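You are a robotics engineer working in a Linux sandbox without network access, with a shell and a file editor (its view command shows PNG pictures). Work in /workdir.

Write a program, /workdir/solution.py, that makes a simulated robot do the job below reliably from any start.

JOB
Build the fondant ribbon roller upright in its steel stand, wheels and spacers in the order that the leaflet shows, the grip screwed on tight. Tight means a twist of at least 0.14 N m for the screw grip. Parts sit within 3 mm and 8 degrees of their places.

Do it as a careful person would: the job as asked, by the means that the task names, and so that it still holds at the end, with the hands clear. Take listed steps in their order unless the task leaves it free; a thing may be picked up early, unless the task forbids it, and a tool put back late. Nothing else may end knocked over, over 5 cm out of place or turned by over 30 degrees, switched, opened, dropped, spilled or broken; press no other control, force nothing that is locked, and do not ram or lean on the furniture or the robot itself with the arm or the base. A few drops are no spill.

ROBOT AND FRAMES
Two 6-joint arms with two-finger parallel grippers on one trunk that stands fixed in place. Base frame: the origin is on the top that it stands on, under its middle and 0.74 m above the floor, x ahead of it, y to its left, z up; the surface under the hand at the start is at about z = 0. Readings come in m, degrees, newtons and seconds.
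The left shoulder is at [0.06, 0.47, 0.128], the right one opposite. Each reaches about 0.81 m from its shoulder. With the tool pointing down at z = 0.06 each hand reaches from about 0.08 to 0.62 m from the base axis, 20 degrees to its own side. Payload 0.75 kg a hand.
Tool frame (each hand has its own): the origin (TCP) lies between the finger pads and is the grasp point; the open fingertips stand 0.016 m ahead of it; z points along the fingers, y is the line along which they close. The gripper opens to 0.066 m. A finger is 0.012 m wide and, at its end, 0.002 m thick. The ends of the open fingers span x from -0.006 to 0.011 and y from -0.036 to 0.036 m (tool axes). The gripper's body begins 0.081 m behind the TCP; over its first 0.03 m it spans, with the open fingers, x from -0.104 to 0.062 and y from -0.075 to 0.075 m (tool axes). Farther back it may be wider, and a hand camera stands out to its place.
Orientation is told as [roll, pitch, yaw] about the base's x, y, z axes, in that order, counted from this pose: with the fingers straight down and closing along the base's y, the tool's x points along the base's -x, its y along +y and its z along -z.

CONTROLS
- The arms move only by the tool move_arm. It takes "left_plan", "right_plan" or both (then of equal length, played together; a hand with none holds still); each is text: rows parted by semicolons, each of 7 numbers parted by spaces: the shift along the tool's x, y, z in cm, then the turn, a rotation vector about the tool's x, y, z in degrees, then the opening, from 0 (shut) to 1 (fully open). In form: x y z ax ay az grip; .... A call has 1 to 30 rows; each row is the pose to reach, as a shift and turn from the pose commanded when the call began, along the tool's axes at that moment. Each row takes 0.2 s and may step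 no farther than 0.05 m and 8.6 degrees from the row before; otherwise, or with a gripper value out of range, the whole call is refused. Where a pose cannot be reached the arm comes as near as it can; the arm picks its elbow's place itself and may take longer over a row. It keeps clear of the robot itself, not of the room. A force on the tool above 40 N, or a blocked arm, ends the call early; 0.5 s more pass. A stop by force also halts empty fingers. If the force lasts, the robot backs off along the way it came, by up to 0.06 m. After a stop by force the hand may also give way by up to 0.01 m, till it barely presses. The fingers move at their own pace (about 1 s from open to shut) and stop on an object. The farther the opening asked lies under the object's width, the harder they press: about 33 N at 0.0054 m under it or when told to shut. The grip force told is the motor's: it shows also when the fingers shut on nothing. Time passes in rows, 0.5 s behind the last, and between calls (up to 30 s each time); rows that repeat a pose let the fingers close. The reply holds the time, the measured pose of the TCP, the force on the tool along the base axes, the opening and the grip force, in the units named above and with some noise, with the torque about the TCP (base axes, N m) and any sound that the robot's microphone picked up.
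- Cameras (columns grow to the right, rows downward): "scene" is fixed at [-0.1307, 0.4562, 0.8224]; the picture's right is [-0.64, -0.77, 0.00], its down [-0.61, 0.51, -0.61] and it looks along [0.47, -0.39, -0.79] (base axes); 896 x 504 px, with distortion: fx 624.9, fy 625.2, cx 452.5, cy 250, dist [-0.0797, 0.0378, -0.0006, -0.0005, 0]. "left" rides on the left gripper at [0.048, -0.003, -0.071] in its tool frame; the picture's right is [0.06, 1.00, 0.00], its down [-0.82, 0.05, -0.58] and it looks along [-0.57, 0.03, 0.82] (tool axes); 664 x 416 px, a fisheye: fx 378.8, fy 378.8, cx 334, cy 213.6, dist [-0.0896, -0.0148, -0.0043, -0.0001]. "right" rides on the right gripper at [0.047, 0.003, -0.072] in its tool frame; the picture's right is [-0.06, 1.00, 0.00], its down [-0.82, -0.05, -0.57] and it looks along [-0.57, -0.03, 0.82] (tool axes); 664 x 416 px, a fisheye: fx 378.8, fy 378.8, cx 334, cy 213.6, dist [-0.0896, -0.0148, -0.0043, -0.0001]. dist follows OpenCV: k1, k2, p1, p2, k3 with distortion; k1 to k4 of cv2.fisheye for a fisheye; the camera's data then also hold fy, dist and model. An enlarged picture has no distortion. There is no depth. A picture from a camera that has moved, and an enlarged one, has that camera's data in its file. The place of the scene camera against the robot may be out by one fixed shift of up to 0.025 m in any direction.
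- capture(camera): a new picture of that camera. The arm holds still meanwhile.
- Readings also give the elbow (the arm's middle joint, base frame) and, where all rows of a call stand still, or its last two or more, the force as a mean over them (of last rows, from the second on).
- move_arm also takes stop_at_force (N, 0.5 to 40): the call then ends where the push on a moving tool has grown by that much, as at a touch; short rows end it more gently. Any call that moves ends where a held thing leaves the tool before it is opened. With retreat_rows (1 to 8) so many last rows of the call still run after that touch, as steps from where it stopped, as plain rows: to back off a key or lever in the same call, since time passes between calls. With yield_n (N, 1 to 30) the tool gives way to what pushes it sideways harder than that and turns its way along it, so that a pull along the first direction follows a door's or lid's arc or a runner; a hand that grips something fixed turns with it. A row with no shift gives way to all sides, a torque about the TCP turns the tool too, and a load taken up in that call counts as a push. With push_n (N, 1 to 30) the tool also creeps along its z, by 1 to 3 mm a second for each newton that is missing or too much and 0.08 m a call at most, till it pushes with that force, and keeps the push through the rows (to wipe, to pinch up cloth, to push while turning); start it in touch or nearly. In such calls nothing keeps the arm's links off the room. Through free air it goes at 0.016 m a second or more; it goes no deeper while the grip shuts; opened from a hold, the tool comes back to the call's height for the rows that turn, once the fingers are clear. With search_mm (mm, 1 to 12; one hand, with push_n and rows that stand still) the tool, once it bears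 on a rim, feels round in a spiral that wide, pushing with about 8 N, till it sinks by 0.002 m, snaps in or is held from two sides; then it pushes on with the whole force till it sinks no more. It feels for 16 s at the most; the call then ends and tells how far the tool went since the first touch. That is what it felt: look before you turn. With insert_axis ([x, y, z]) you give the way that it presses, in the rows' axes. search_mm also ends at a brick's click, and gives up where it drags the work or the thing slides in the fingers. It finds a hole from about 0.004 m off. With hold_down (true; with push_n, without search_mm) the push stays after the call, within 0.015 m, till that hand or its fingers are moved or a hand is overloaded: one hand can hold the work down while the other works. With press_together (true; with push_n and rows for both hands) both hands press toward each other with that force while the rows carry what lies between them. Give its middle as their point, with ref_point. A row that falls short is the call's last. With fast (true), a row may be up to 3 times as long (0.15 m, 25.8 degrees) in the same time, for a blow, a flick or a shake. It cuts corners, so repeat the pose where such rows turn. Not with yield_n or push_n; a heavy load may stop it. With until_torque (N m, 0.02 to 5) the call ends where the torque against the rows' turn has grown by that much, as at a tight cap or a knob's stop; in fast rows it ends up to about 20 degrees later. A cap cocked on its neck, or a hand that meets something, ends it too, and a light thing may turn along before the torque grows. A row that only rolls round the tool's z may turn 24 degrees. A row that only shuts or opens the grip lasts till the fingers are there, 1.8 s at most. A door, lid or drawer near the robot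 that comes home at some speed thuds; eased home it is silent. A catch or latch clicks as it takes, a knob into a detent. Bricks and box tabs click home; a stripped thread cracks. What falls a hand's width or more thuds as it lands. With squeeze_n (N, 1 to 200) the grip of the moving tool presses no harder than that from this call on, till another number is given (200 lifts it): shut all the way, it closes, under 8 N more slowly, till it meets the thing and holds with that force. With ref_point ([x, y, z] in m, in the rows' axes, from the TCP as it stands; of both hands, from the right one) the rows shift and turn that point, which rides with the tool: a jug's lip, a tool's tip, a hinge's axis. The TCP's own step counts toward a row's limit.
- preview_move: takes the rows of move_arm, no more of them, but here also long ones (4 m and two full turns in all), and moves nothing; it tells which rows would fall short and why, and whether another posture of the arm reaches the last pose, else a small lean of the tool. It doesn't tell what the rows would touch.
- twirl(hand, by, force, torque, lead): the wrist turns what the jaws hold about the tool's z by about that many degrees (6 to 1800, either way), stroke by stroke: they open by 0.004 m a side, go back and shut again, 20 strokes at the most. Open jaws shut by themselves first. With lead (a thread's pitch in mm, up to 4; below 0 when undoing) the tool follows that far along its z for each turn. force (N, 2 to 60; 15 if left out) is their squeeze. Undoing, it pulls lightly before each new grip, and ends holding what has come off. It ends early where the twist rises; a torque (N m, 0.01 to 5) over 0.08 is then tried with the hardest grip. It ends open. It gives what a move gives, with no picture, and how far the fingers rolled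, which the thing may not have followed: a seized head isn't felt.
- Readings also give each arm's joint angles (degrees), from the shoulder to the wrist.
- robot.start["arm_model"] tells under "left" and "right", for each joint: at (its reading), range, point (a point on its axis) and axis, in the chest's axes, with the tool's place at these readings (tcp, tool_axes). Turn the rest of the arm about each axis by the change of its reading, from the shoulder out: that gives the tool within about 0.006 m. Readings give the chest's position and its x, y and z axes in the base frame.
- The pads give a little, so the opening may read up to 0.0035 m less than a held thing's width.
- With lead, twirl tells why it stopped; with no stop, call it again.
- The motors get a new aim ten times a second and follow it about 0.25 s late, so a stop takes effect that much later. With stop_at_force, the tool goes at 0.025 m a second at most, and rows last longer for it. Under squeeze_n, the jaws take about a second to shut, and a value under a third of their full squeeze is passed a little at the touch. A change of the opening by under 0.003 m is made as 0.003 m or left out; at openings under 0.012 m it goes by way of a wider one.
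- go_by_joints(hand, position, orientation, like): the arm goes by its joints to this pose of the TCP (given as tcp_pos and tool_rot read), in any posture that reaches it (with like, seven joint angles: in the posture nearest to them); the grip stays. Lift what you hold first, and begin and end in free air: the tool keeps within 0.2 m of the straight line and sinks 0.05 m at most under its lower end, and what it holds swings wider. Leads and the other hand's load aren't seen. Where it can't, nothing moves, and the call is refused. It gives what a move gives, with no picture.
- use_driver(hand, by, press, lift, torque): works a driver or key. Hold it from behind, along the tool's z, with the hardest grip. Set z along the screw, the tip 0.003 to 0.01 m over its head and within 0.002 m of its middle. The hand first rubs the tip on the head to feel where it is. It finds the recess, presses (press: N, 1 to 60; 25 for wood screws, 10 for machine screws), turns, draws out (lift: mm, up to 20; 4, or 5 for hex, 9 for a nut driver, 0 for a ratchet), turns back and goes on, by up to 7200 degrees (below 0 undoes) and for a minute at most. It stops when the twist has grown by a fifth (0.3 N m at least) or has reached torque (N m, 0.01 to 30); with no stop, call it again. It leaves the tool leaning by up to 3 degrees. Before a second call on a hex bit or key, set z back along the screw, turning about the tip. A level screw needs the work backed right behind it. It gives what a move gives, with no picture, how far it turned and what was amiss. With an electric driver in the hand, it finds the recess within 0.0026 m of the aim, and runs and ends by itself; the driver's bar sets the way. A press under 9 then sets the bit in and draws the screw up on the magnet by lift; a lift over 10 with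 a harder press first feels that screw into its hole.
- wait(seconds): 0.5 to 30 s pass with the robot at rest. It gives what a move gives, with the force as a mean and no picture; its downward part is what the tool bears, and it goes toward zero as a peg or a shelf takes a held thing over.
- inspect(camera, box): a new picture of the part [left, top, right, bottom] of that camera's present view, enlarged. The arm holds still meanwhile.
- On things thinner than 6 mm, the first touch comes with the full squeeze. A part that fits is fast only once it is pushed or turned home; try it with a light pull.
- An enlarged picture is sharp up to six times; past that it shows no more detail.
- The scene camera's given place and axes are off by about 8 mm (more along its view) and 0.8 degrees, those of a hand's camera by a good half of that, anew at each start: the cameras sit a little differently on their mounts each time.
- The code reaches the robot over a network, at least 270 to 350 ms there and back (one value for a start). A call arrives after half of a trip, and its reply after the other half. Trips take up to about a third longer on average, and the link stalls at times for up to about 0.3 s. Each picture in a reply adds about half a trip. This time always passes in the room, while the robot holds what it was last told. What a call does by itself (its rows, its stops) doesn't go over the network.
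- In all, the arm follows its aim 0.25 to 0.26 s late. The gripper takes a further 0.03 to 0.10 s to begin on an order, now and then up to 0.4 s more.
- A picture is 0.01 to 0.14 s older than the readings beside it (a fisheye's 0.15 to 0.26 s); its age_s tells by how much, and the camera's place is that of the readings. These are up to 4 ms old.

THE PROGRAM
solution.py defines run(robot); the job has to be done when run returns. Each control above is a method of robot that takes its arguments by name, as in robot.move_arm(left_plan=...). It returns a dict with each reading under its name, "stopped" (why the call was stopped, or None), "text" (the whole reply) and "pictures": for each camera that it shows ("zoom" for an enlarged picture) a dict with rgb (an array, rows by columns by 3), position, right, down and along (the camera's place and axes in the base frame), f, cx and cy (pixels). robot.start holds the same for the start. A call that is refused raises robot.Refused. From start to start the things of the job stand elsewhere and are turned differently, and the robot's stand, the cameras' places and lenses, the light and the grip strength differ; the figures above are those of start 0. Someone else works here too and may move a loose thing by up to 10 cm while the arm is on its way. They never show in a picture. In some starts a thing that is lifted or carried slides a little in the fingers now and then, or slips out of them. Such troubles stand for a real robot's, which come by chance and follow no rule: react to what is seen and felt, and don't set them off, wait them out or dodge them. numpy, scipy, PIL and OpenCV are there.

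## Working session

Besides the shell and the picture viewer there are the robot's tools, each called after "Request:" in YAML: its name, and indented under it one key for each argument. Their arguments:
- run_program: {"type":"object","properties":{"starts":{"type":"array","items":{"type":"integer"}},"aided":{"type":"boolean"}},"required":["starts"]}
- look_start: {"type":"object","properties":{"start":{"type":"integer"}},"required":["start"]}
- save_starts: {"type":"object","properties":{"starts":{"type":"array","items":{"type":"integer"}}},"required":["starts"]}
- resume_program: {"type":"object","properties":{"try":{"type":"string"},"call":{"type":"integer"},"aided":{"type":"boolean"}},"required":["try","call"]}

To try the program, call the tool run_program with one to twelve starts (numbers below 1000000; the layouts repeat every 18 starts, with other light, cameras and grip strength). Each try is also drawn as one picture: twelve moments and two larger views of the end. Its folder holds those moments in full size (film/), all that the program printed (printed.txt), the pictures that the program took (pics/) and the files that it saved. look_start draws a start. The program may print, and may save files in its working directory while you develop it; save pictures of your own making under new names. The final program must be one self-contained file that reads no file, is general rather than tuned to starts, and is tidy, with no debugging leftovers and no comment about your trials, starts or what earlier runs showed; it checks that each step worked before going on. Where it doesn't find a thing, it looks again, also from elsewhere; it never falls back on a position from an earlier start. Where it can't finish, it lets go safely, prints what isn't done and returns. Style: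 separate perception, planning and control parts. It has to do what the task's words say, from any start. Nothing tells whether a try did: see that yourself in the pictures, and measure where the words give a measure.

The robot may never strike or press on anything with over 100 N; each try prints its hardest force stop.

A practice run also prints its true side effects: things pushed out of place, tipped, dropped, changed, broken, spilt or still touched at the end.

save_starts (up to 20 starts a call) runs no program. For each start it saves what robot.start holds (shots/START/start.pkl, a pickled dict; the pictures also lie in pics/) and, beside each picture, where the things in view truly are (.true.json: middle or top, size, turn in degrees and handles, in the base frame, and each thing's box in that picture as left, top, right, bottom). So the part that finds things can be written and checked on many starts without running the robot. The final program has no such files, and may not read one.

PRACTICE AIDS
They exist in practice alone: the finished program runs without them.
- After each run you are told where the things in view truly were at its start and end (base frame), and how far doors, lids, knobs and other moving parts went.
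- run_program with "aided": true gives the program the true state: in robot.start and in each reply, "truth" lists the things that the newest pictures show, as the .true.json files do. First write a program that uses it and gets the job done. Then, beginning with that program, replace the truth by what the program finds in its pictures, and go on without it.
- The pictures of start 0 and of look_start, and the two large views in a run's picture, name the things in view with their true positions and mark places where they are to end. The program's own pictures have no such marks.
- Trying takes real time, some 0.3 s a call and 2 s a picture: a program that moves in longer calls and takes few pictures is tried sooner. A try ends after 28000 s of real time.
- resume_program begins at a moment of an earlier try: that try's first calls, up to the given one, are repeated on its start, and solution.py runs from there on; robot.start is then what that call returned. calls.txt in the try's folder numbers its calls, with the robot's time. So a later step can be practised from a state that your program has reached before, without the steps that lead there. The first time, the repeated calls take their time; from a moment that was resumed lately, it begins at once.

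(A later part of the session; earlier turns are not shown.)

```bash
cd /workdir && wc -l src/* dev/* && cat src/a_head.py src/b_geometry.py src/c_shapes.py
```

```text
     27 src/a_head.py
    126 src/b_geometry.py
    161 src/c_shapes.py
    171 src/d_view.py
     65 src/e_rings.py
    117 src/f_calib.py
     28 src/m_paths.py
    115 src/p_control.py
     10 dev/a1.py
     59 dev/ba.py
     49 dev/base.py
     43 dev/camlib.py
     18 dev/common.py
     13 dev/dbg.py
     16 dev/e1.py
     49 dev/e2.py
     38 dev/e3.py
     64 dev/e4.py
     37 dev/e5.py
     37 dev/fitm.py
     24 dev/fr.py
     20 dev/fr2.py
     26 dev/kin.py
     48 dev/lib.py
      9 dev/mont.py
     21 dev/o1.py
  19537 dev/pnp.pkl
     59 dev/pnp.py
     55 dev/st.py
     11 dev/sv.py
     14 dev/t1.py
     24 dev/t10.py
     25 dev/t11.py
     48 dev/t12.py
      4 dev/t13.py
     19 dev/t2.py
      2 dev/t3.py
     15 dev/t4.py
     15 dev/t5.py
      6 dev/t6.py
     12 dev/t7.py
     10 dev/t8.py
     24 dev/t9.py
  21271 total
"""Builds the fondant ribbon roller in its stand with a two-armed robot.

The program has five parts: the parts' shapes and the arms' geometry, perception
(pictures to poses and obstacles), planning (grasps and paths), control (moves on
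soft joints) and the job itself. Lengths are in metres and angles in radians,
except where a name or a comment says degrees.
"""
import copy
import itertools
from collections import namedtuple

import cv2
import numpy as np
from scipy import ndimage
from scipy.optimize import least_squares, minimize
from scipy.spatial import ConvexHull, cKDTree
from scipy.spatial.transform import Rotation

MM = 0.001
DEG = np.pi / 180
UP = np.array([0.0, 0.0, 1.0])


class Trouble(Exception):
    """A step did not work out; the message says what was seen or felt."""


# ----------------------------------------------------------------------------
# Geometry: poses are 4 x 4 matrices; most functions also take stacks of them
# ----------------------------------------------------------------------------

FINGERS_DOWN = np.diag([-1.0, 1.0, -1.0])


def about(axis, angle):
    """Rotation about the x (0), y (1) or z (2) axis."""
    angle = np.asarray(angle, float)
    i, j = (axis + 1) % 3, (axis + 2) % 3
    axes = np.zeros(angle.shape + (3, 3))
    axes[..., axis, axis] = 1
    axes[..., i, i] = axes[..., j, j] = np.cos(angle)
    axes[..., j, i] = np.sin(angle)
    axes[..., i, j] = -axes[..., j, i]
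    return axes


def rotation(vector):
    return Rotation.from_rotvec(vector).as_matrix()


def rotation_vector(axes):
    return Rotation.from_matrix(axes).as_rotvec()


def frame(place=(0.0, 0.0, 0.0), axes=np.eye(3)):
    place = np.asarray(place, float)
    pose = np.zeros(np.broadcast_shapes(place.shape[:-1], axes.shape[:-2]) + (4, 4))
    pose[..., :3, :3] = axes
    pose[..., :3, 3] = place
    pose[..., 3, 3] = 1
    return pose


def inverse(pose):
    return np.linalg.inv(pose)


def shifted(pose, offset):
    return frame(offset) @ pose


def to_world(pose, points):
    return np.asarray(points) @ pose[:3, :3].T + pose[:3, 3]


def to_local(pose, points):
    return (np.asarray(points) - pose[:3, 3]) @ pose[:3, :3]


def length(vectors):
    return np.linalg.norm(vectors, axis=-1)


def unit(vectors):
    return vectors / np.maximum(length(vectors), 1e-12)[..., None]


def tool_axes(yaw, tilt=0.0, side=0.0):
    """Fingers down, then leaning by tilt (about the closing line) toward the direction yaw."""
    return about(2, yaw) @ about(1, -np.asarray(tilt)) @ about(0, side) @ FINGERS_DOWN


class Chain:
    """Kinematics of one arm: turn, shoulder, elbow and a three-joint wrist."""

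    UPPER_ARM = np.array([0.0596, 0.0, 0.300])
    FOREARM = 0.300
    HAND = 0.1997
    LOW = np.array([-170, -99, 20, -170, 15, -170]) * DEG
    HIGH = np.array([170, 66, 165, 170, 122, 170]) * DEG

    def __init__(self, shoulder):
        self.shoulder = np.asarray(shoulder, float)

    def links(self, joints):
        """The tool's pose, the elbow, the wrist and the six joint axes."""
        turn, lift, bend, roll, pitch, spin = np.moveaxis(joints, -1, 0)
        upper = about(2, turn) @ about(1, lift)
        fore = upper @ about(1, bend)
        cuff = fore @ about(2, roll) @ about(1, pitch)
        elbow = self.shoulder + upper @ self.UPPER_ARM
        wrist = elbow + fore[..., 2] * self.FOREARM
        tool = frame(wrist + cuff[..., 2] * self.HAND, cuff @ about(2, spin))
        axes = np.stack([UP + 0 * elbow, upper[..., 1], upper[..., 1], fore[..., 2], cuff[..., 1], cuff[..., 2]], -2)
        return tool, elbow, wrist, axes

    def pose(self, joints):
        return self.links(joints)[0]

    def joints(self, pose):
        """Joint angles for a tool pose; NaN where the wrist is out of reach."""
        axes = pose[..., :3, :3]
        x, y, z = np.moveaxis(pose[..., :3, 3] - axes[..., 2] * self.HAND - self.shoulder, -1, 0)
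        upper, fore, span = length(self.UPPER_ARM), self.FOREARM, np.sqrt(x * x + y * y + z * z)
        crank = np.arctan2(self.UPPER_ARM[0], self.UPPER_ARM[2])
        with np.errstate(invalid="ignore"):
            lift = np.arctan2(np.hypot(x, y), z) - np.arccos((upper**2 + span**2 - fore**2) / (2 * upper * span)) - crank
            bend = np.arccos((span**2 - upper**2 - fore**2) / (2 * upper * fore)) + crank
        turn = np.arctan2(y, x)
        rest = np.swapaxes(about(2, turn) @ about(1, lift + bend), -1, -2) @ axes
        return np.stack([turn, lift, bend, np.arctan2(rest[..., 1, 2], rest[..., 0, 2]),
                         np.arccos(np.clip(rest[..., 2, 2], -1, 1)), np.arctan2(rest[..., 2, 1], -rest[..., 2, 0])], -1)

    def allowed(self, joints):
        return np.all((joints > self.LOW) & (joints < self.HIGH), axis=-1)

    def jacobian(self, joints):
        """Shift and turn of the tool (rows) for each joint (columns)."""
        tool, elbow, wrist, axes = self.links(joints)
        pivots = np.array([self.shoulder, self.shoulder, elbow, wrist, wrist, wrist])
        return np.vstack([np.cross(axes, tool[:3, 3] - pivots).T, axes.T])

    def load(self, joints):
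        """Rough torque of the arm's own weight about each joint, N m."""
        tool, elbow, wrist, axes = self.links(joints)
        hand = tool[..., :3, 3] + tool[..., :3, :3] @ np.array([-0.012, 0.0, -0.1])
        at_wrist = 0.55 * (hand - wrist)
        at_elbow = at_wrist + 1.25 * (wrist - elbow)
        at_shoulder = at_elbow + 1.82 * (elbow - self.shoulder)
        moments = np.stack([at_shoulder, at_shoulder, at_elbow, at_wrist, at_wrist, at_wrist], -2)
        return np.sum(np.cross(moments, -9.81 * UP) * axes, -1)


# ----------------------------------------------------------------------------
# Shapes of the parts and of the gripper
# ----------------------------------------------------------------------------


class Solid:
    """A convex body, given by its corners."""

    def __init__(self, corners):
        self.corners = np.asarray(corners, float)
        planes = ConvexHull(self.corners).equations
        self.planes = planes[np.unique(planes.round(6), axis=0, return_index=True)[1]]

    def distance(self, points):
        """How far points lie outside (at least); below zero inside."""
        return (points @ self.planes[:, :3].T + self.planes[:, 3]).max(-1)

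    def hides(self, points, eye, margin):
        """Whether the body, grown by margin, lies between each point and the eye."""
        start = points @ self.planes[:, :3].T + self.planes[:, 3] - margin
        end = self.planes[:, :3] @ eye + self.planes[:, 3] - margin
        crossing = start / np.where(start == end, 1e-12, start - end)
        enter = np.where(start > 0, crossing, 0).max(-1)
        leave = np.where(end > 0, crossing, 1).min(-1)
        return (enter < leave) & ~np.any((start > 0) & (end > 0), axis=-1)


def block(x, y, z):
    """A box from its ranges in mm."""
    return Solid(np.array(list(itertools.product(x, y, z))) * MM)


def circle(radius, z, count):
    """Points on a level circle, and its direction at each."""
    angles = (np.arange(count) + 0.5) * 2 * np.pi / count
    spokes = np.stack([np.cos(angles), np.sin(angles), 0 * angles], 1)
    return spokes * radius + UP * z, np.cross(UP, spokes)


def segment(start, end):
    """Points on a straight edge, and its direction at each."""
    count = max(1, int(length(end - start) / (2.5 * MM)))
    shares = (np.arange(count)[:, None] + 0.5) / count
    return start + shares * (end - start), np.tile(unit(end - start), (count, 1))


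class Shape:
    """A part made of round and square pieces along its z axis; sizes are given in mm."""

    def __init__(self):
        self.solids, self.lines, self.cones = [], [], []

    def round(self, width, low, high, top_width=None):
        ends = [(width / 2 * MM, low * MM), ((top_width or width) / 2 * MM, high * MM)]
        self.solids.append(Solid(np.vstack([circle(r, z, 20)[0] for r, z in ends])))
        self.cones.append(ends)
        return self.mark_round(width, low).mark_round(top_width or width, high)

    def square(self, width, low, high):
        half = [-width / 2, width / 2]
        self.solids.append(block(half, half, [low, high]))
        for x, y in itertools.product(half, half):
            self.lines.append(segment(np.array([x, y, low]) * MM, np.array([x, y, high]) * MM))
        return self.mark_square(width, low).mark_square(width, high)

    def mark_round(self, width, z):
        self.lines.append(circle(width / 2 * MM, z * MM, int(np.clip(1.3 * width, 24, 56))))
        return self

    def mark_square(self, width, z):
        corners = circle(width / np.sqrt(2) * MM, z * MM, 4)[0]
        self.lines += [segment(corners[k - 1], corners[k]) for k in range(4)]
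        return self

    def edges(self, eye):
        """Points and directions of all creases, and of the outlines as seen from eye."""
        lines = list(self.lines)
        for (r0, z0), (r1, z1) in self.cones:
            slope = (r1 - r0) / (z1 - z0)
            grazing = (r0 + slope * (eye[2] - z0)) / max(np.hypot(eye[0], eye[1]), 1e-9)
            if abs(grazing) < 1 and z1 - z0 > 3 * MM:
                for side in (-1, 1):
                    spoke = about(2, np.arctan2(eye[1], eye[0]) + side * np.arccos(grazing))[:, 0]
                    lines.append(segment(spoke * r0 + UP * z0, spoke * r1 + UP * z1))
        return np.vstack([line[0] for line in lines]), np.vstack([line[1] for line in lines])

    def surface(self):
        """Points that stand for the part in clearance checks."""
        return np.vstack([line[0][::2] for line in self.lines]
                         + [circle(r0, z, 8)[0] for (r0, z0), (_, z1) in self.cones for z in np.arange(z0, z1, 5 * MM)])


Kind = namedtuple("Kind", "name shape hue width height")  # the shape's origin is the middle of its underside

BORE = 13.6  # mm, across the mouth of every ring's hole
PEG_SEAT = 0.020  # height at which the rings lie on their peg boards


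def wheel(name, hue, width, tooth=0.0):
    shape = Shape().round(26, 0, 6).round(width - 2 * tooth, 2.2, 3.8).mark_round(BORE, 6)
    return Kind(name, shape.mark_round(width, 3.8) if tooth else shape, hue, width * MM, 6 * MM)


def spacer(name, hue, width, height):
    return Kind(name, Shape().round(width, 0, height).mark_round(BORE, height), hue, width * MM, height * MM)


EDGE_WHEEL = wheel("edge wheel", None, 52)
STITCH_WHEEL = wheel("stitch wheel", 50, 48.6, tooth=2.7)
WAVY_WHEEL = wheel("wavy wheel", 23, 52)
WASHER = spacer("washer", None, 34, 4)
NARROW_SPACER = spacer("narrow spacer", 335, 28, 5)
MEDIUM_SPACER = spacer("medium spacer", 215, 28, 10)
WIDE_SPACER = spacer("wide spacer", 110, 28, 19)
RINGS = [EDGE_WHEEL, STITCH_WHEEL, WAVY_WHEEL, WASHER, NARROW_SPACER, MEDIUM_SPACER, WIDE_SPACER]

# The order that the leaflet shows, from the spindle's flange upward.
LEAFLET = [WASHER, EDGE_WHEEL, NARROW_SPACER, STITCH_WHEEL, MEDIUM_SPACER, STITCH_WHEEL,
           NARROW_SPACER, EDGE_WHEEL, WIDE_SPACER, WAVY_WHEEL, WASHER]


SHANK, SHANK_LENGTH, FLANGE_TOP, SPINDLE_LENGTH = 22.0, 56.0, 60.0, 154.0  # mm
SPINDLE = Kind("spindle", Shape().square(SHANK, 0, SHANK_LENGTH).round(32, SHANK_LENGTH, FLANGE_TOP)
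               .round(12, FLANGE_TOP, 150).round(11, 150, SPINDLE_LENGTH, 8.5), 280, 32 * MM, SPINDLE_LENGTH * MM)
GRIP = Kind("screw grip", Shape().round(32, 0, 4).round(27, 4, 44).round(27, 44, 48, 21), 280, 32 * MM, 48 * MM)
STAND_TOP, SOCKET = 40.0, 23.0  # mm
STAND = Kind("stand", Shape().square(48, 0, STAND_TOP).mark_square(SOCKET, STAND_TOP), None, 48 * MM, STAND_TOP * MM)

FULL_GAP = 0.066
PAD_X = 3 * MM  # the middle of the finger pads, along the tool's x
FINGERTIP = np.array([[8.6, 2.6, 15.6], [-1.2, 0.06, 16.2]]) * MM  # two corners of the end of a shut finger


def both_fingers(points, gap):
    points = np.asarray(points) + [0, gap / 2, 0]
    return points, points * [1, -1, 1]


def finger_solids(gap):
    """The two fingers at this opening, in the tool frame."""
    outline = [(x, y, z) for xs, ys, z in [((-1.2, 8.7), (0, 2.7), 16.2), ((-25, 26), (6, 29), -48), ((-20, 20), (6, 30), -81)]
               for x in xs for y in ys]
    return [Solid(points) for points in both_fingers(np.array(outline) * MM, gap)]


def open_finger_edges():
    """The edges of the open fingers that the hand's camera sees against the room."""
    ends = np.array([FINGERTIP[0] / MM, (14.2, 14.3, -12), (8, 0.12, 16.25), FINGERTIP[1] / MM, FINGERTIP[1] / MM, (-11.3, 2.8, -12)])
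    shape = Shape()
    shape.lines = [segment(a, b) for points in both_fingers(ends * MM, FULL_GAP) for a, b in zip(points[::2], points[1::2])]
    return shape


HAND_BODY = [block((-23, 23), (-76, 76), (-108, -81)),  # finger rail
             block((-43, 37), (-50, 50), (-110, -98)),  # back plate
             block((20, 65), (-10, 10), (-105, -80)),  # hand camera
             Solid(np.array([(x, y, z) for x, z in [(-40, -88), (-100, -96), (-119, -126), (-75, -150), (-40, -145)]
                             for y in (-29, 29)]) * MM),  # second camera and its bracket
             block((-45, 28), (-30, 30), (-230, -100))]  # motor and wrist
```

```bash
cd /workdir && cat src/d_view.py src/e_rings.py
```

```text
# ----------------------------------------------------------------------------
# Perception: pictures, and fitting shapes to their edges
# ----------------------------------------------------------------------------


def picture_pose(picture):
    """The camera's pose as the robot reads it."""
    u, _, vt = np.linalg.svd(np.array([picture["right"], picture["down"], picture["along"]], float).T)
    return frame(picture["position"], u @ vt)


class View:
    """A picture of a hand's fisheye camera; its pose follows the arm's calibration."""

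    def __init__(self, picture, calibration, gap):
        self.rgb = np.ascontiguousarray(picture["rgb"][..., :3])
        self.focal = np.array([picture["f"], picture.get("fy", picture["f"])], float)
        self.centre = np.array([picture["cx"], picture["cy"]], float)
        self.bending = np.r_[np.array(picture["dist"][:4], float)[::-1], 1.0]
        self.calibration = calibration
        self.joints = calibration.read_chain.joints(picture_pose(picture) @ inverse(calibration.mount))
        self.fingers = finger_solids(gap)
        self.place()

    def place(self):
        self.tool = self.calibration.tool(self.joints)
        self.pose = self.tool @ self.calibration.true_mount
        self.eye = self.pose[:3, 3]

    def lens(self, local):
        """Pixels of points given in the camera's own frame."""
        across = np.maximum(np.hypot(local[..., 0], local[..., 1]), 1e-9)
        angle = np.minimum(np.arctan2(across, local[..., 2]), 1.3)
        return local[..., :2] * (angle * np.polyval(self.bending, angle**2) / across)[..., None] * self.focal + self.centre

    def project(self, points):
        return self.lens(to_local(self.pose, points))

    def rays(self, pixels):
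        plane = (np.asarray(pixels, float) - self.centre) / self.focal
        bent = angle = np.maximum(length(plane), 1e-9)
        for _ in range(12):
            angle = np.minimum(bent / np.polyval(self.bending, angle**2), 1.3)
        local = np.concatenate([plane * (np.sin(angle) / bent)[..., None], np.cos(angle)[..., None]], -1)
        return local @ self.pose[:3, :3].T

    def at_height(self, pixels, z):
        rays = self.rays(pixels)
        return self.eye + rays * ((z - self.eye[2]) / rays[..., 2])[..., None]

    def sample(self, image, points, how=cv2.INTER_LINEAR):
        """Values of an image of this view at a two-dimensional array of points."""
        pixels = self.project(points).astype(np.float32)
        return cv2.remap(image, pixels[..., 0], pixels[..., 1], how)

    def sees(self, points, margin=1.5 * MM):
        """Whether points lie in the picture and clear of the hand's own fingers."""
        pixels = self.project(points)
        seen = np.all((pixels > 3) & (pixels < np.array(self.rgb.shape[1::-1]) - 4), axis=-1)
        for solid in self.fingers:
            seen &= ~solid.hides(to_local(self.tool, points), to_local(self.tool, self.eye), margin)
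        return seen

    def clear_mask(self, margin=4 * MM):
        """1 for the pixels that show the room and not the fingers."""
        rows, columns = self.rgb.shape[:2]
        pixels = np.stack(np.meshgrid(np.arange(0, columns, 4) + 1.5, np.arange(0, rows, 4) + 1.5), -1)
        clear = self.sees(self.eye + 0.3 * self.rays(pixels), margin).astype(np.uint8)
        return cv2.resize(clear, (columns, rows), interpolation=cv2.INTER_NEAREST)


def tint(rgb, hue):
    """How much each pixel looks like a hue in degrees (None: white or light grey), 0 to 1."""
    hsv = cv2.cvtColor(cv2.GaussianBlur(rgb, (0, 0), 0.7).astype(np.float32) / 255, cv2.COLOR_RGB2HSV)
    if hue is None:
        return np.clip((0.40 - hsv[..., 1]) / 0.1, 0, 1) * np.clip((hsv[..., 2] - 0.25) / 0.1, 0, 1)
    allowed = 20 if hue < 70 else 36
    off = np.abs((hsv[..., 0] - hue + 180) % 360 - 180)
    return (np.clip((allowed - off) / 8, 0, 1) * np.clip((hsv[..., 1] - 0.22) / 0.12, 0, 1)
            * np.clip((hsv[..., 1] * hsv[..., 2] - 0.035) / 0.03, 0, 1))


Fit = namedtuple("Fit", "pose support count")  # support: how well the count edge points in view were met, 0 to 1


def freedom(shift, turn=(0, 0, 0), axes=np.eye(3)):
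    """The ways in which a fit may move a shape: typical shifts (mm) and turns (degrees) along given axes."""
    ways = [np.r_[axes[:, k] * shift[k] * MM, 0, 0, 0] for k in range(3) if shift[k]]
    return np.array(ways + [np.r_[0, 0, 0, axes[:, k] * turn[k] * DEG] for k in range(3) if turn[k]])


class EdgeSearch:
    """The picture edges found beside each visible edge point of a shape, up to reach away."""

    STEPS = 61
    NOISE = 0.05  # steps in log brightness below this are grain
    CLEAR = 0.15  # and from this on they are plain edges

    def __init__(self, shape, pose, views, reach, others):
        found = [self.beside(shape, pose, view, reach, others) for view in views]
        self.points, self.normals, self.pixel, self.offsets, self.strength = (np.concatenate(part) for part in zip(*found))
        self.reach = reach

    def beside(self, shape, pose, view, reach, others):
        points, directions = shape.edges(to_local(pose, view.eye))
        points, directions = to_world(pose, points), directions @ pose[:3, :3].T
        seen = view.sees(points)
        for other, place, margin in [(shape, pose, -0.15 * MM)] + [(*other, 1.5 * MM) for other in others]:
            for solid in other.solids:
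                seen &= ~solid.hides(to_local(place, points), to_local(place, view.eye), margin)
        points, directions = points[seen], directions[seen]
        sight = unit(points - view.eye)
        normals = unit(np.cross(directions, sight))
        pixel = length(points - view.eye) / view.focal[0]
        steps = np.linspace(-reach, reach, self.STEPS)
        if not len(points):
            return points, normals, pixel, np.zeros((0, self.STEPS)), np.zeros((0, self.STEPS))
        image = cv2.GaussianBlur(np.log(view.rgb.astype(np.float32) + 25), (0, 0), 0.6)
        across = (normals * np.maximum(pixel, 0.7 * (steps[1] - steps[0]))[:, None])[:, None]
        along = (np.cross(sight, normals) * pixel[:, None])[:, None]
        line = points[:, None] + steps[None, :, None] * normals[:, None]
        change = sum(view.sample(image, line + k * along + across, cv2.INTER_CUBIC)
                     - view.sample(image, line + k * along - across, cv2.INTER_CUBIC) for k in (-1.5, 0, 1.5))
        change = length(change) / (3 * np.sqrt(3))
        before, after = np.roll(change, 1, 1), np.roll(change, -1, 1)
        peak = (change > before) & (change >= after) & (np.abs(steps) < reach)
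        offsets = steps + (steps[1] - steps[0]) * peak * (before - after) / np.minimum(2 * (before + after - 2 * change), -1e-9)
        excess = np.maximum(change - self.NOISE / 2, 0)
        return points, normals, pixel, offsets, peak * excess**2 / (excess**2 + (self.CLEAR / 2)**2)

    def best_of(self, moves, blur):
        """Scores of many trial moves (rows: each edge point's shift along its normal)."""
        steps = np.linspace(-self.reach, self.reach, self.STEPS)
        near = (self.strength[:, None, :] * np.exp(-0.5 * ((steps[:, None] - steps) / blur)**2)).max(-1)
        index = np.clip(np.rint((moves + self.reach) / (steps[1] - steps[0])), 0, self.STEPS - 1).astype(int)
        return near[np.arange(len(near)), index].sum(-1)

    def pull(self, move, blur):
        """Where the edges near the moved points lie, and how strong they are."""
        width = np.maximum(blur, 0.8 * self.pixel)[:, None]
        weight = self.strength * np.exp(-0.5 * ((self.offsets - move[:, None]) / width)**2)
        total = weight.sum(1)
        return (weight * self.offsets).sum(1) / (total + 1e-12), weight.max(1), width[:, 0]


def fit_shape(shape, pose, views, ways, others=()):
    """Moves a shape, by up to about twice the given ways, until its edges lie on those of the pictures."""
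    amount, start = np.zeros(len(ways)), pose
    size = max(length(line[0]).max() for line in shape.lines)
    reach = 2.2 * max(length(ways[:, :3]).max(), length(ways[:, 3:]).max() * size / 2) + MM
    for wide in (True, False, False):
        search = EdgeSearch(shape, pose, views, reach, others)
        if len(search.points) < 12:
            return Fit(start, 0.0, len(search.points))
        effect = np.hstack([search.normals, np.cross(search.points - pose[:3, 3], search.normals)]) @ ways.T
        step, blur = np.zeros(len(ways)), max(reach / 12, 0.3 * MM)
        if wide:
            trials = np.random.default_rng(0).uniform(-2, 2, (800 * len(ways), len(ways)))
            scores = search.best_of(trials @ effect.T, blur)
            step = trials[np.argmax(scores * (1 - 0.01 * np.sum(trials**2, 1)))]
        for narrowing in (1.5, 1.2, 1, 1, 0.8, 0.7, 0.7):
            target, strength, width = search.pull(effect @ step, blur * narrowing)
            weight = strength / (strength + 0.2) / (2 * width)**2
            step = np.linalg.solve(effect.T * weight @ effect + np.eye(len(ways)), effect.T * weight @ target - amount)
        amount = amount + step
        twist = amount @ ways
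        pose = frame(start[:3, 3] + twist[:3], rotation(twist[3:]) @ start[:3, :3])
        reach = max(2.5 * MM, 4 * search.pixel.max())
    return Fit(pose, float(strength.mean()), len(strength))


# ----------------------------------------------------------------------------
# Perception: finding the rings
# ----------------------------------------------------------------------------

WORK_AREA = np.array([[-0.15, -0.55], [0.70, 0.55]])  # corners of the part of the top that is searched


def level_grid(low, high, z, step):
    x, y = np.meshgrid(np.arange(low[0], high[0], step), np.arange(low[1], high[1], step), indexing="ij")
    return np.stack([x, y, np.full_like(x, z)], -1)


def band_mean(image, inner, outer, twist=None):
    """Mean over a ring-shaped band (radii in pixels) round each pixel, weighted by twist(2 x bearing)."""
    span = np.arange(-int(outer) - 1, int(outer) + 2)
    radius = np.hypot(span[:, None], span)
    band = np.clip(radius - inner + 0.5, 0, 1) * np.clip(outer - radius + 0.5, 0, 1)
    weight = 1 if twist is None else twist(2 * np.arctan2(span, span[:, None]))
    return cv2.filter2D(image, -1, (band * weight / band.sum()).astype(np.float32))


class PlanView:
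    """A view redrawn as if from straight above, one pixel a millimetre, true at one height."""

    def __init__(self, view, z):
        radius = 1.2 * (view.eye[2] - z)
        self.points = level_grid(np.maximum(view.eye[:2] - radius, WORK_AREA[0]),
                                 np.minimum(view.eye[:2] + radius, WORK_AREA[1]), z, MM)
        self.rgb = view.sample(view.rgb, self.points)
        self.valid = view.sample(view.clear_mask(), self.points, cv2.INTER_NEAREST).astype(np.float32)
        self.valid *= length(self.points[..., :2] - view.eye[:2]) < radius
        image = cv2.GaussianBlur(np.log(self.rgb.astype(np.float32) + 25), (0, 0), 0.7)
        dx, dy = np.gradient(image, axis=(0, 1))
        xx, yy, xy = (dx * dx).mean(-1), (dy * dy).mean(-1), (dx * dy).mean(-1)
        self.lean = [self.valid * part / (xx + yy + 0.03**2) for part in (xx - yy, 2 * xy)]

    def roundness(self, radius):
        """How well edges run round each pixel at this radius in mm, up to 1."""
        return sum(band_mean(lean, radius - 1.2, radius + 1.2, twist) for lean, twist in zip(self.lean, (np.cos, np.sin)))


Sighting = namedtuple("Sighting", "kind pixel score")  # pixel: where the middle of the ring's underside appears


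def spot_rings(view, seat, kinds=RINGS):
    """The rings in a view that lie flat at about the height seat."""
    plan = PlanView(view, seat + 5 * MM)
    hole, guesses = plan.roundness(BORE / 2), []
    for kind in kinds:
        radius = kind.width / 2 / MM * (view.eye[2] - seat - 5 * MM) / (view.eye[2] - seat - kind.height)
        colour = tint(plan.rgb, kind.hue) * plan.valid
        rim = plan.roundness(radius) if kind.hue is None else 1 - band_mean(colour, radius + 2, radius + 5)
        score = np.clip(hole, 0, 1) * np.clip(rim, 0, 1) * band_mean(colour, 9, radius - 3)**3
        for i, j in np.argwhere((score == ndimage.maximum_filter(score, 21)) & (score > 0.27)):
            guesses.append((score[i, j], kind, view.at_height(view.project(plan.points[i, j]), seat + kind.height)))
    sightings, taken = [], []
    for score, kind, top in sorted(guesses, key=lambda guess: -guess[0])[:24]:
        if all(length(top - other) > 0.025 for other in taken):
            fit = fit_shape(kind.shape, frame(top - UP * kind.height), [view], freedom((1.5, 1.5, 0)))
            if fit.support > 0.3 and fit.count > 50:
                taken.append(top)
                sightings.append(Sighting(kind, view.project(fit.pose[:3, 3]), score))
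    return sightings
```

```bash
cd /workdir && cat src/f_calib.py src/m_paths.py src/p_control.py
```

```text
# ----------------------------------------------------------------------------
# Perception: where the hands truly are
# ----------------------------------------------------------------------------


class Calibration:
    """How one arm differs from its readings: joint offsets, a shift of its base, a shift and a turn of its camera."""

    SPREAD = np.r_[np.array([1, 0.7, 0.7, 3, 2, 2]) * DEG, np.array([5, 3, 3, 4, 4, 8]) * MM, [0.4 * DEG] * 3]

    def __init__(self, read_chain, mount):
        self.read_chain, self.mount = read_chain, mount
        self.chain = Chain(read_chain.shoulder)
        self.set_errors(np.zeros(len(self.SPREAD)))

    def set_errors(self, errors):
        self.errors, self.offsets = errors, errors[:6]
        self.chain.shoulder = self.read_chain.shoulder + errors[6:9]
        self.true_mount = frame(errors[9:12]) @ self.mount @ frame(axes=rotation(errors[12:]))

    def tool(self, readings):
        """The tool's true pose at these joint readings."""
        return self.chain.pose(readings + self.offsets)


def spot_fingertips(views):
    """The pixels of the open fingertips' corners, from the mean of one camera's views."""
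    view = copy.copy(views[-1])
    view.rgb, view.fingers = np.mean([each.rgb for each in views], 0), []
    fit = fit_shape(open_finger_edges(), view.tool, [view], freedom((4, 4, 7), (0.4, 0.4, 0.4), view.tool[:3, :3]))
    return view.project(to_world(fit.pose, np.vstack(both_fingers(FINGERTIP, FULL_GAP)))) if fit.support > 0.6 else None


class Landmark:
    """A ring on its peg, with the views and pixels at which it was seen."""

    def __init__(self, kind, place):
        self.kind, self.place, self.seen = kind, place, []


class Surveyor:
    """Calibrates both arms and locates the rings, by making all sightings of rings and fingertips agree."""

    PIXEL_NOISE = 0.3

    def __init__(self, calibrations):
        self.calibrations, self.landmarks, self.views, self.fingertips = calibrations, [], [], {}

    def add(self, view):
        self.views.append(view)
        tips = spot_fingertips([each for each in self.views if each.calibration is view.calibration])
        first = view.calibration not in self.fingertips
        if tips is not None:
            self.fingertips[view.calibration] = (view, tips)
        if first:
            self.adjust()
        sightings = spot_rings(view, PEG_SEAT)
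        places = [view.at_height(sighting.pixel, PEG_SEAT) for sighting in sightings]
        shift = self.common_shift(sightings, places)
        for sighting, place in zip(sightings, places):
            landmark = self.nearest(sighting.kind, place + shift, 0.025)
            if landmark is None:
                landmark = Landmark(sighting.kind, place + shift)
                self.landmarks.append(landmark)
            landmark.seen.append((view, sighting.pixel))
        self.adjust()

    def nearest(self, kind, place, within):
        near = [mark for mark in self.landmarks if mark.kind is kind and length(mark.place - place) < within]
        return min(near, key=lambda mark: length(mark.place - place), default=None)

    def common_shift(self, sightings, places):
        """The shift that lays most of a view's rings onto known ones; a small one is preferred."""
        def agreement(shift):
            hits = sum(self.nearest(s.kind, place + shift, 0.015) is not None for s, place in zip(sightings, places))
            return hits - length(shift) / 0.06

        shifts = [mark.place - place for s, place in zip(sightings, places) for mark in self.landmarks if mark.kind is s.kind]
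        return max([np.zeros(3)] + shifts, key=agreement)

    def adjust(self):
        """Finds the arms' errors and the landmarks' places that explain the sightings best."""
        split = len(Calibration.SPREAD) * len(self.calibrations)
        groups = [[(k, view, pixel) for k, mark in enumerate(self.landmarks) for view, pixel in mark.seen
                   if view.calibration is calibration] for calibration in self.calibrations]
        groups = [(views[0], np.array(marks), np.array([view.joints for view in views]), np.array(pixels))
                  for marks, views, pixels in (zip(*group) for group in groups if group)]
        corners = np.vstack(both_fingers(FINGERTIP, FULL_GAP))

        def residuals(values):
            for calibration, share in zip(self.calibrations, np.split(values[:split], len(self.calibrations))):
                calibration.set_errors(share * Calibration.SPREAD)
            places = np.c_[values[split:].reshape(-1, 2) * MM, np.full(len(self.landmarks), PEG_SEAT)]
            misses = [view.lens(to_local(view.calibration.true_mount, corners)) - tips for view, tips in self.fingertips.values()]
            for view, marks, joints, pixels in groups:
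                cameras = view.calibration.tool(joints) @ view.calibration.true_mount
                misses.append(view.lens(np.einsum("ni,nij->nj", places[marks] - cameras[:, :3, 3], cameras[:, :3, :3])) - pixels)
            misses = np.vstack(misses + [np.zeros((1, 2))]) / self.PIXEL_NOISE
            return np.r_[(misses / (1 + np.sum(misses**2, 1, keepdims=True) / 2)**0.25).ravel(), values[:split]]

        start = np.concatenate([c.errors / c.SPREAD for c in self.calibrations] + [mark.place[:2] / MM for mark in self.landmarks])
        values = least_squares(residuals, start, method="lm", max_nfev=30 * len(start), ftol=1e-5).x
        residuals(values)
        for mark, place in zip(self.landmarks, values[split:].reshape(-1, 2)):
            mark.place = np.r_[place * MM, PEG_SEAT]
        for view in self.views:
            view.place()

    def rings(self):
        """For each kind, as many of the best confirmed landmarks as the leaflet needs, or fewer."""
        def agreeing(mark):
            return sum(length(view.project(mark.place) - pixel) < 1.5 for view, pixel in mark.seen)

        marks = sorted((mark for mark in self.landmarks if agreeing(mark) >= 3), key=agreeing, reverse=True)
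        return [mark for kind in RINGS for mark in [mark for mark in marks if mark.kind is kind][:LEAFLET.count(kind)]]


# ----------------------------------------------------------------------------
# Planning: paths
# ----------------------------------------------------------------------------


def eased(count):
    """Shares of a way that start and end gently."""
    shares = np.arange(1, count + 1) / count
    return 0.35 * shares + 0.65 * (1 - np.cos(np.pi * shares)) / 2


def straight(chain, start, end, step):
    """Joint angles for a straight move of the tool, about step a row."""
    turn = rotation_vector(end[:3, :3] @ start[:3, :3].T)
    shares = eased(int(max(length(end[:3, 3] - start[:3, 3]), 0.3 * length(turn)) / step) + 1)[:, None]
    return chain.joints(frame(start[:3, 3] + shares * (end[:3, 3] - start[:3, 3]), rotation(shares * turn) @ start[:3, :3]))


def sweep(chain, corners, step=0.028):
    """Joint angles for a move through the given joint angles, with the tool going about step a row."""
    fine = np.vstack([np.linspace(a, b, 12) for a, b in zip(corners, corners[1:])])
    poses = chain.pose(fine)
    steps = inverse(poses[:-1]) @ poses[1:]
    way = np.r_[0, np.cumsum(np.maximum(length(steps[:, :3, 3]), 0.3 * length(rotation_vector(steps[:, :3, :3]))))]
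    wanted = eased(int(way[-1] / step) + 2) * way[-1]
    return np.stack([np.interp(wanted, way, joint) for joint in fine.T], 1)


# ----------------------------------------------------------------------------
# Control: soft joints with friction
# ----------------------------------------------------------------------------


class Friction:
    """How far each joint's command has to lead its reading; learnt from every free move.

    The lead is a sum of: a constant, sag under load, friction, and friction that grows with load.
    """

    TYPICAL = np.array([[0, 0, 0.20, 0], [0, -0.19, 0.60, 0.07], [0, -0.10, 0.45, 0],
                        [0, -0.2, 0.12, 0.7], [0, 0, 0.22, 0], [0, 0, 0.23, 0]]) * DEG
    DOUBT = np.array([[0.02, 0, 0.06, 0], [0.1, 0.04, 0.15, 0.02], [0.1, 0.04, 0.15, 0],
                      [0.02, 0.2, 0.06, 0.2], [0.02, 0.2, 0.06, 0], [0.02, 0, 0.06, 0]]) * DEG
    NOISE = 0.15 * DEG

    def __init__(self, chain):
        self.chain = chain
        self.weights = self.TYPICAL.copy()
        self.doubt = np.array([np.diag(row**2) for row in self.DOUBT])

    def terms(self, joints, heading):
        load = self.chain.load(joints)
        return np.stack([np.ones(6), load, heading, heading * np.abs(load)], 1)

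    def lead(self, joints, heading):
        return np.sum(self.terms(joints, heading) * self.weights, 1)

    def learn(self, joints, heading, lead, moved):
        terms = self.terms(joints, heading)
        surprise = lead - self.lead(joints, heading)
        for k in np.flatnonzero(moved & (np.abs(surprise) < 5 * self.NOISE)):
            spread = self.doubt[k] @ terms[k]
            gain = spread / (terms[k] @ spread + self.NOISE**2)
            self.weights[k] += gain * surprise[k]
            self.doubt[k] -= np.outer(gain, spread)


class Arm:
    """One arm. Poses and joint angles that go in and out are true ones, not readings."""

    ROW_SHIFT, ROW_TURN = 0.048, 8.3 * DEG

    def __init__(self, robot, side):
        self.robot, self.side, self.reply = robot, side, robot.start
        self.outward = 1 if side == "left" else -1
        self.chain = Chain(np.add(robot.start["chest position"], robot.start["arm_model"][side]["point"][1]))
        mount = inverse(self.read_pose()) @ picture_pose(robot.start["pictures"][side])
        self.calibration = Calibration(self.chain, mount)
        self.friction = Friction(self.chain)
        self.heading = np.zeros(6)
        self.command = self.readings() + self.friction.lead(self.readings(), self.heading)
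        self.opening = 1.0

    def read_pose(self):
        turn = Rotation.from_euler("xyz", self.reply[self.side + "_tool_rot"], degrees=True)
        return frame(self.reply[self.side + "_tcp_pos"], turn.as_matrix() @ FINGERS_DOWN)

    def readings(self):
        return self.chain.joints(self.read_pose())

    def joints(self):
        return self.calibration.true_joints(self.readings())

    def pose(self):
        return self.chain.pose(self.joints())

    def gap(self):
        return self.reply[self.side + "_finger_gap"]

    def look(self):
        return View(self.robot.capture(camera=self.side)["pictures"][self.side], self.calibration, self.gap())

    def synchronise(self):
        """Makes the robot's commanded pose known again, by commanding the place where the arm is."""
        self.heading = np.zeros(6)
        self.command = self.readings() + self.friction.lead(self.readings(), self.heading)
        pose = self.chain.pose(self.command)
        angles = Rotation.from_matrix(pose[:3, :3] @ FINGERS_DOWN).as_euler("xyz", degrees=True)
        self.reply = self.robot.go_by_joints(hand=self.side, position=pose[:3, 3].tolist(), orientation=angles.tolist(),
                                             like=list(self.reply[self.side + "_joint angles"]))

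    def send(self, commands, **options):
        """Plays joint commands as rows, adding rows where a step would be too long."""
        rows = [self.command]
        for command in commands:
            step = inverse(self.chain.pose(rows[-1])) @ self.chain.pose(command)
            count = int(max(length(step[:3, 3]) / self.ROW_SHIFT, length(rotation_vector(step[:3, :3])) / self.ROW_TURN)) + 1
            rows += list(np.linspace(rows[-1], command, count + 1)[1:])
        for chunk in np.array_split(np.array(rows[1:]), (len(rows) - 2) // 30 + 1):
            steps = inverse(self.chain.pose(self.command)) @ self.chain.pose(chunk)
            numbers = np.c_[steps[:, :3, 3] * 100, rotation_vector(steps[:, :3, :3]) / DEG, [self.opening] * len(chunk)]
            plan = "; ".join(" ".join(f"{number:.4f}" for number in row) for row in numbers)
            self.reply = self.robot.move_arm(**{self.side + "_plan": plan}, **options)
            self.command = chunk[-1]
            if self.reply["stopped"]:
                break
        return self.reply["stopped"]

    def follow(self, path, **options):
        """Runs along a path of joint angles, each command leading by what friction and sag will take."""
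        held, commands, run = self.readings(), [], np.zeros(6)
        for joints in self.calibration.read_joints(np.asarray(path)):
            moving = np.abs(joints - held) > 0.08 * DEG
            heading = np.where(moving, np.sign(joints - held), self.heading)
            run = np.where(heading == self.heading, run, 0) + moving * np.abs(joints - held)
            self.heading, held = heading, np.where(moving, joints, held)
            commands.append(held + self.friction.lead(held, heading))
        stopped = self.send(commands + commands[-1:], **options)
        if not stopped and not options:
            self.friction.learn(self.readings(), self.heading, self.command - self.readings(), run > DEG)
        return stopped
```

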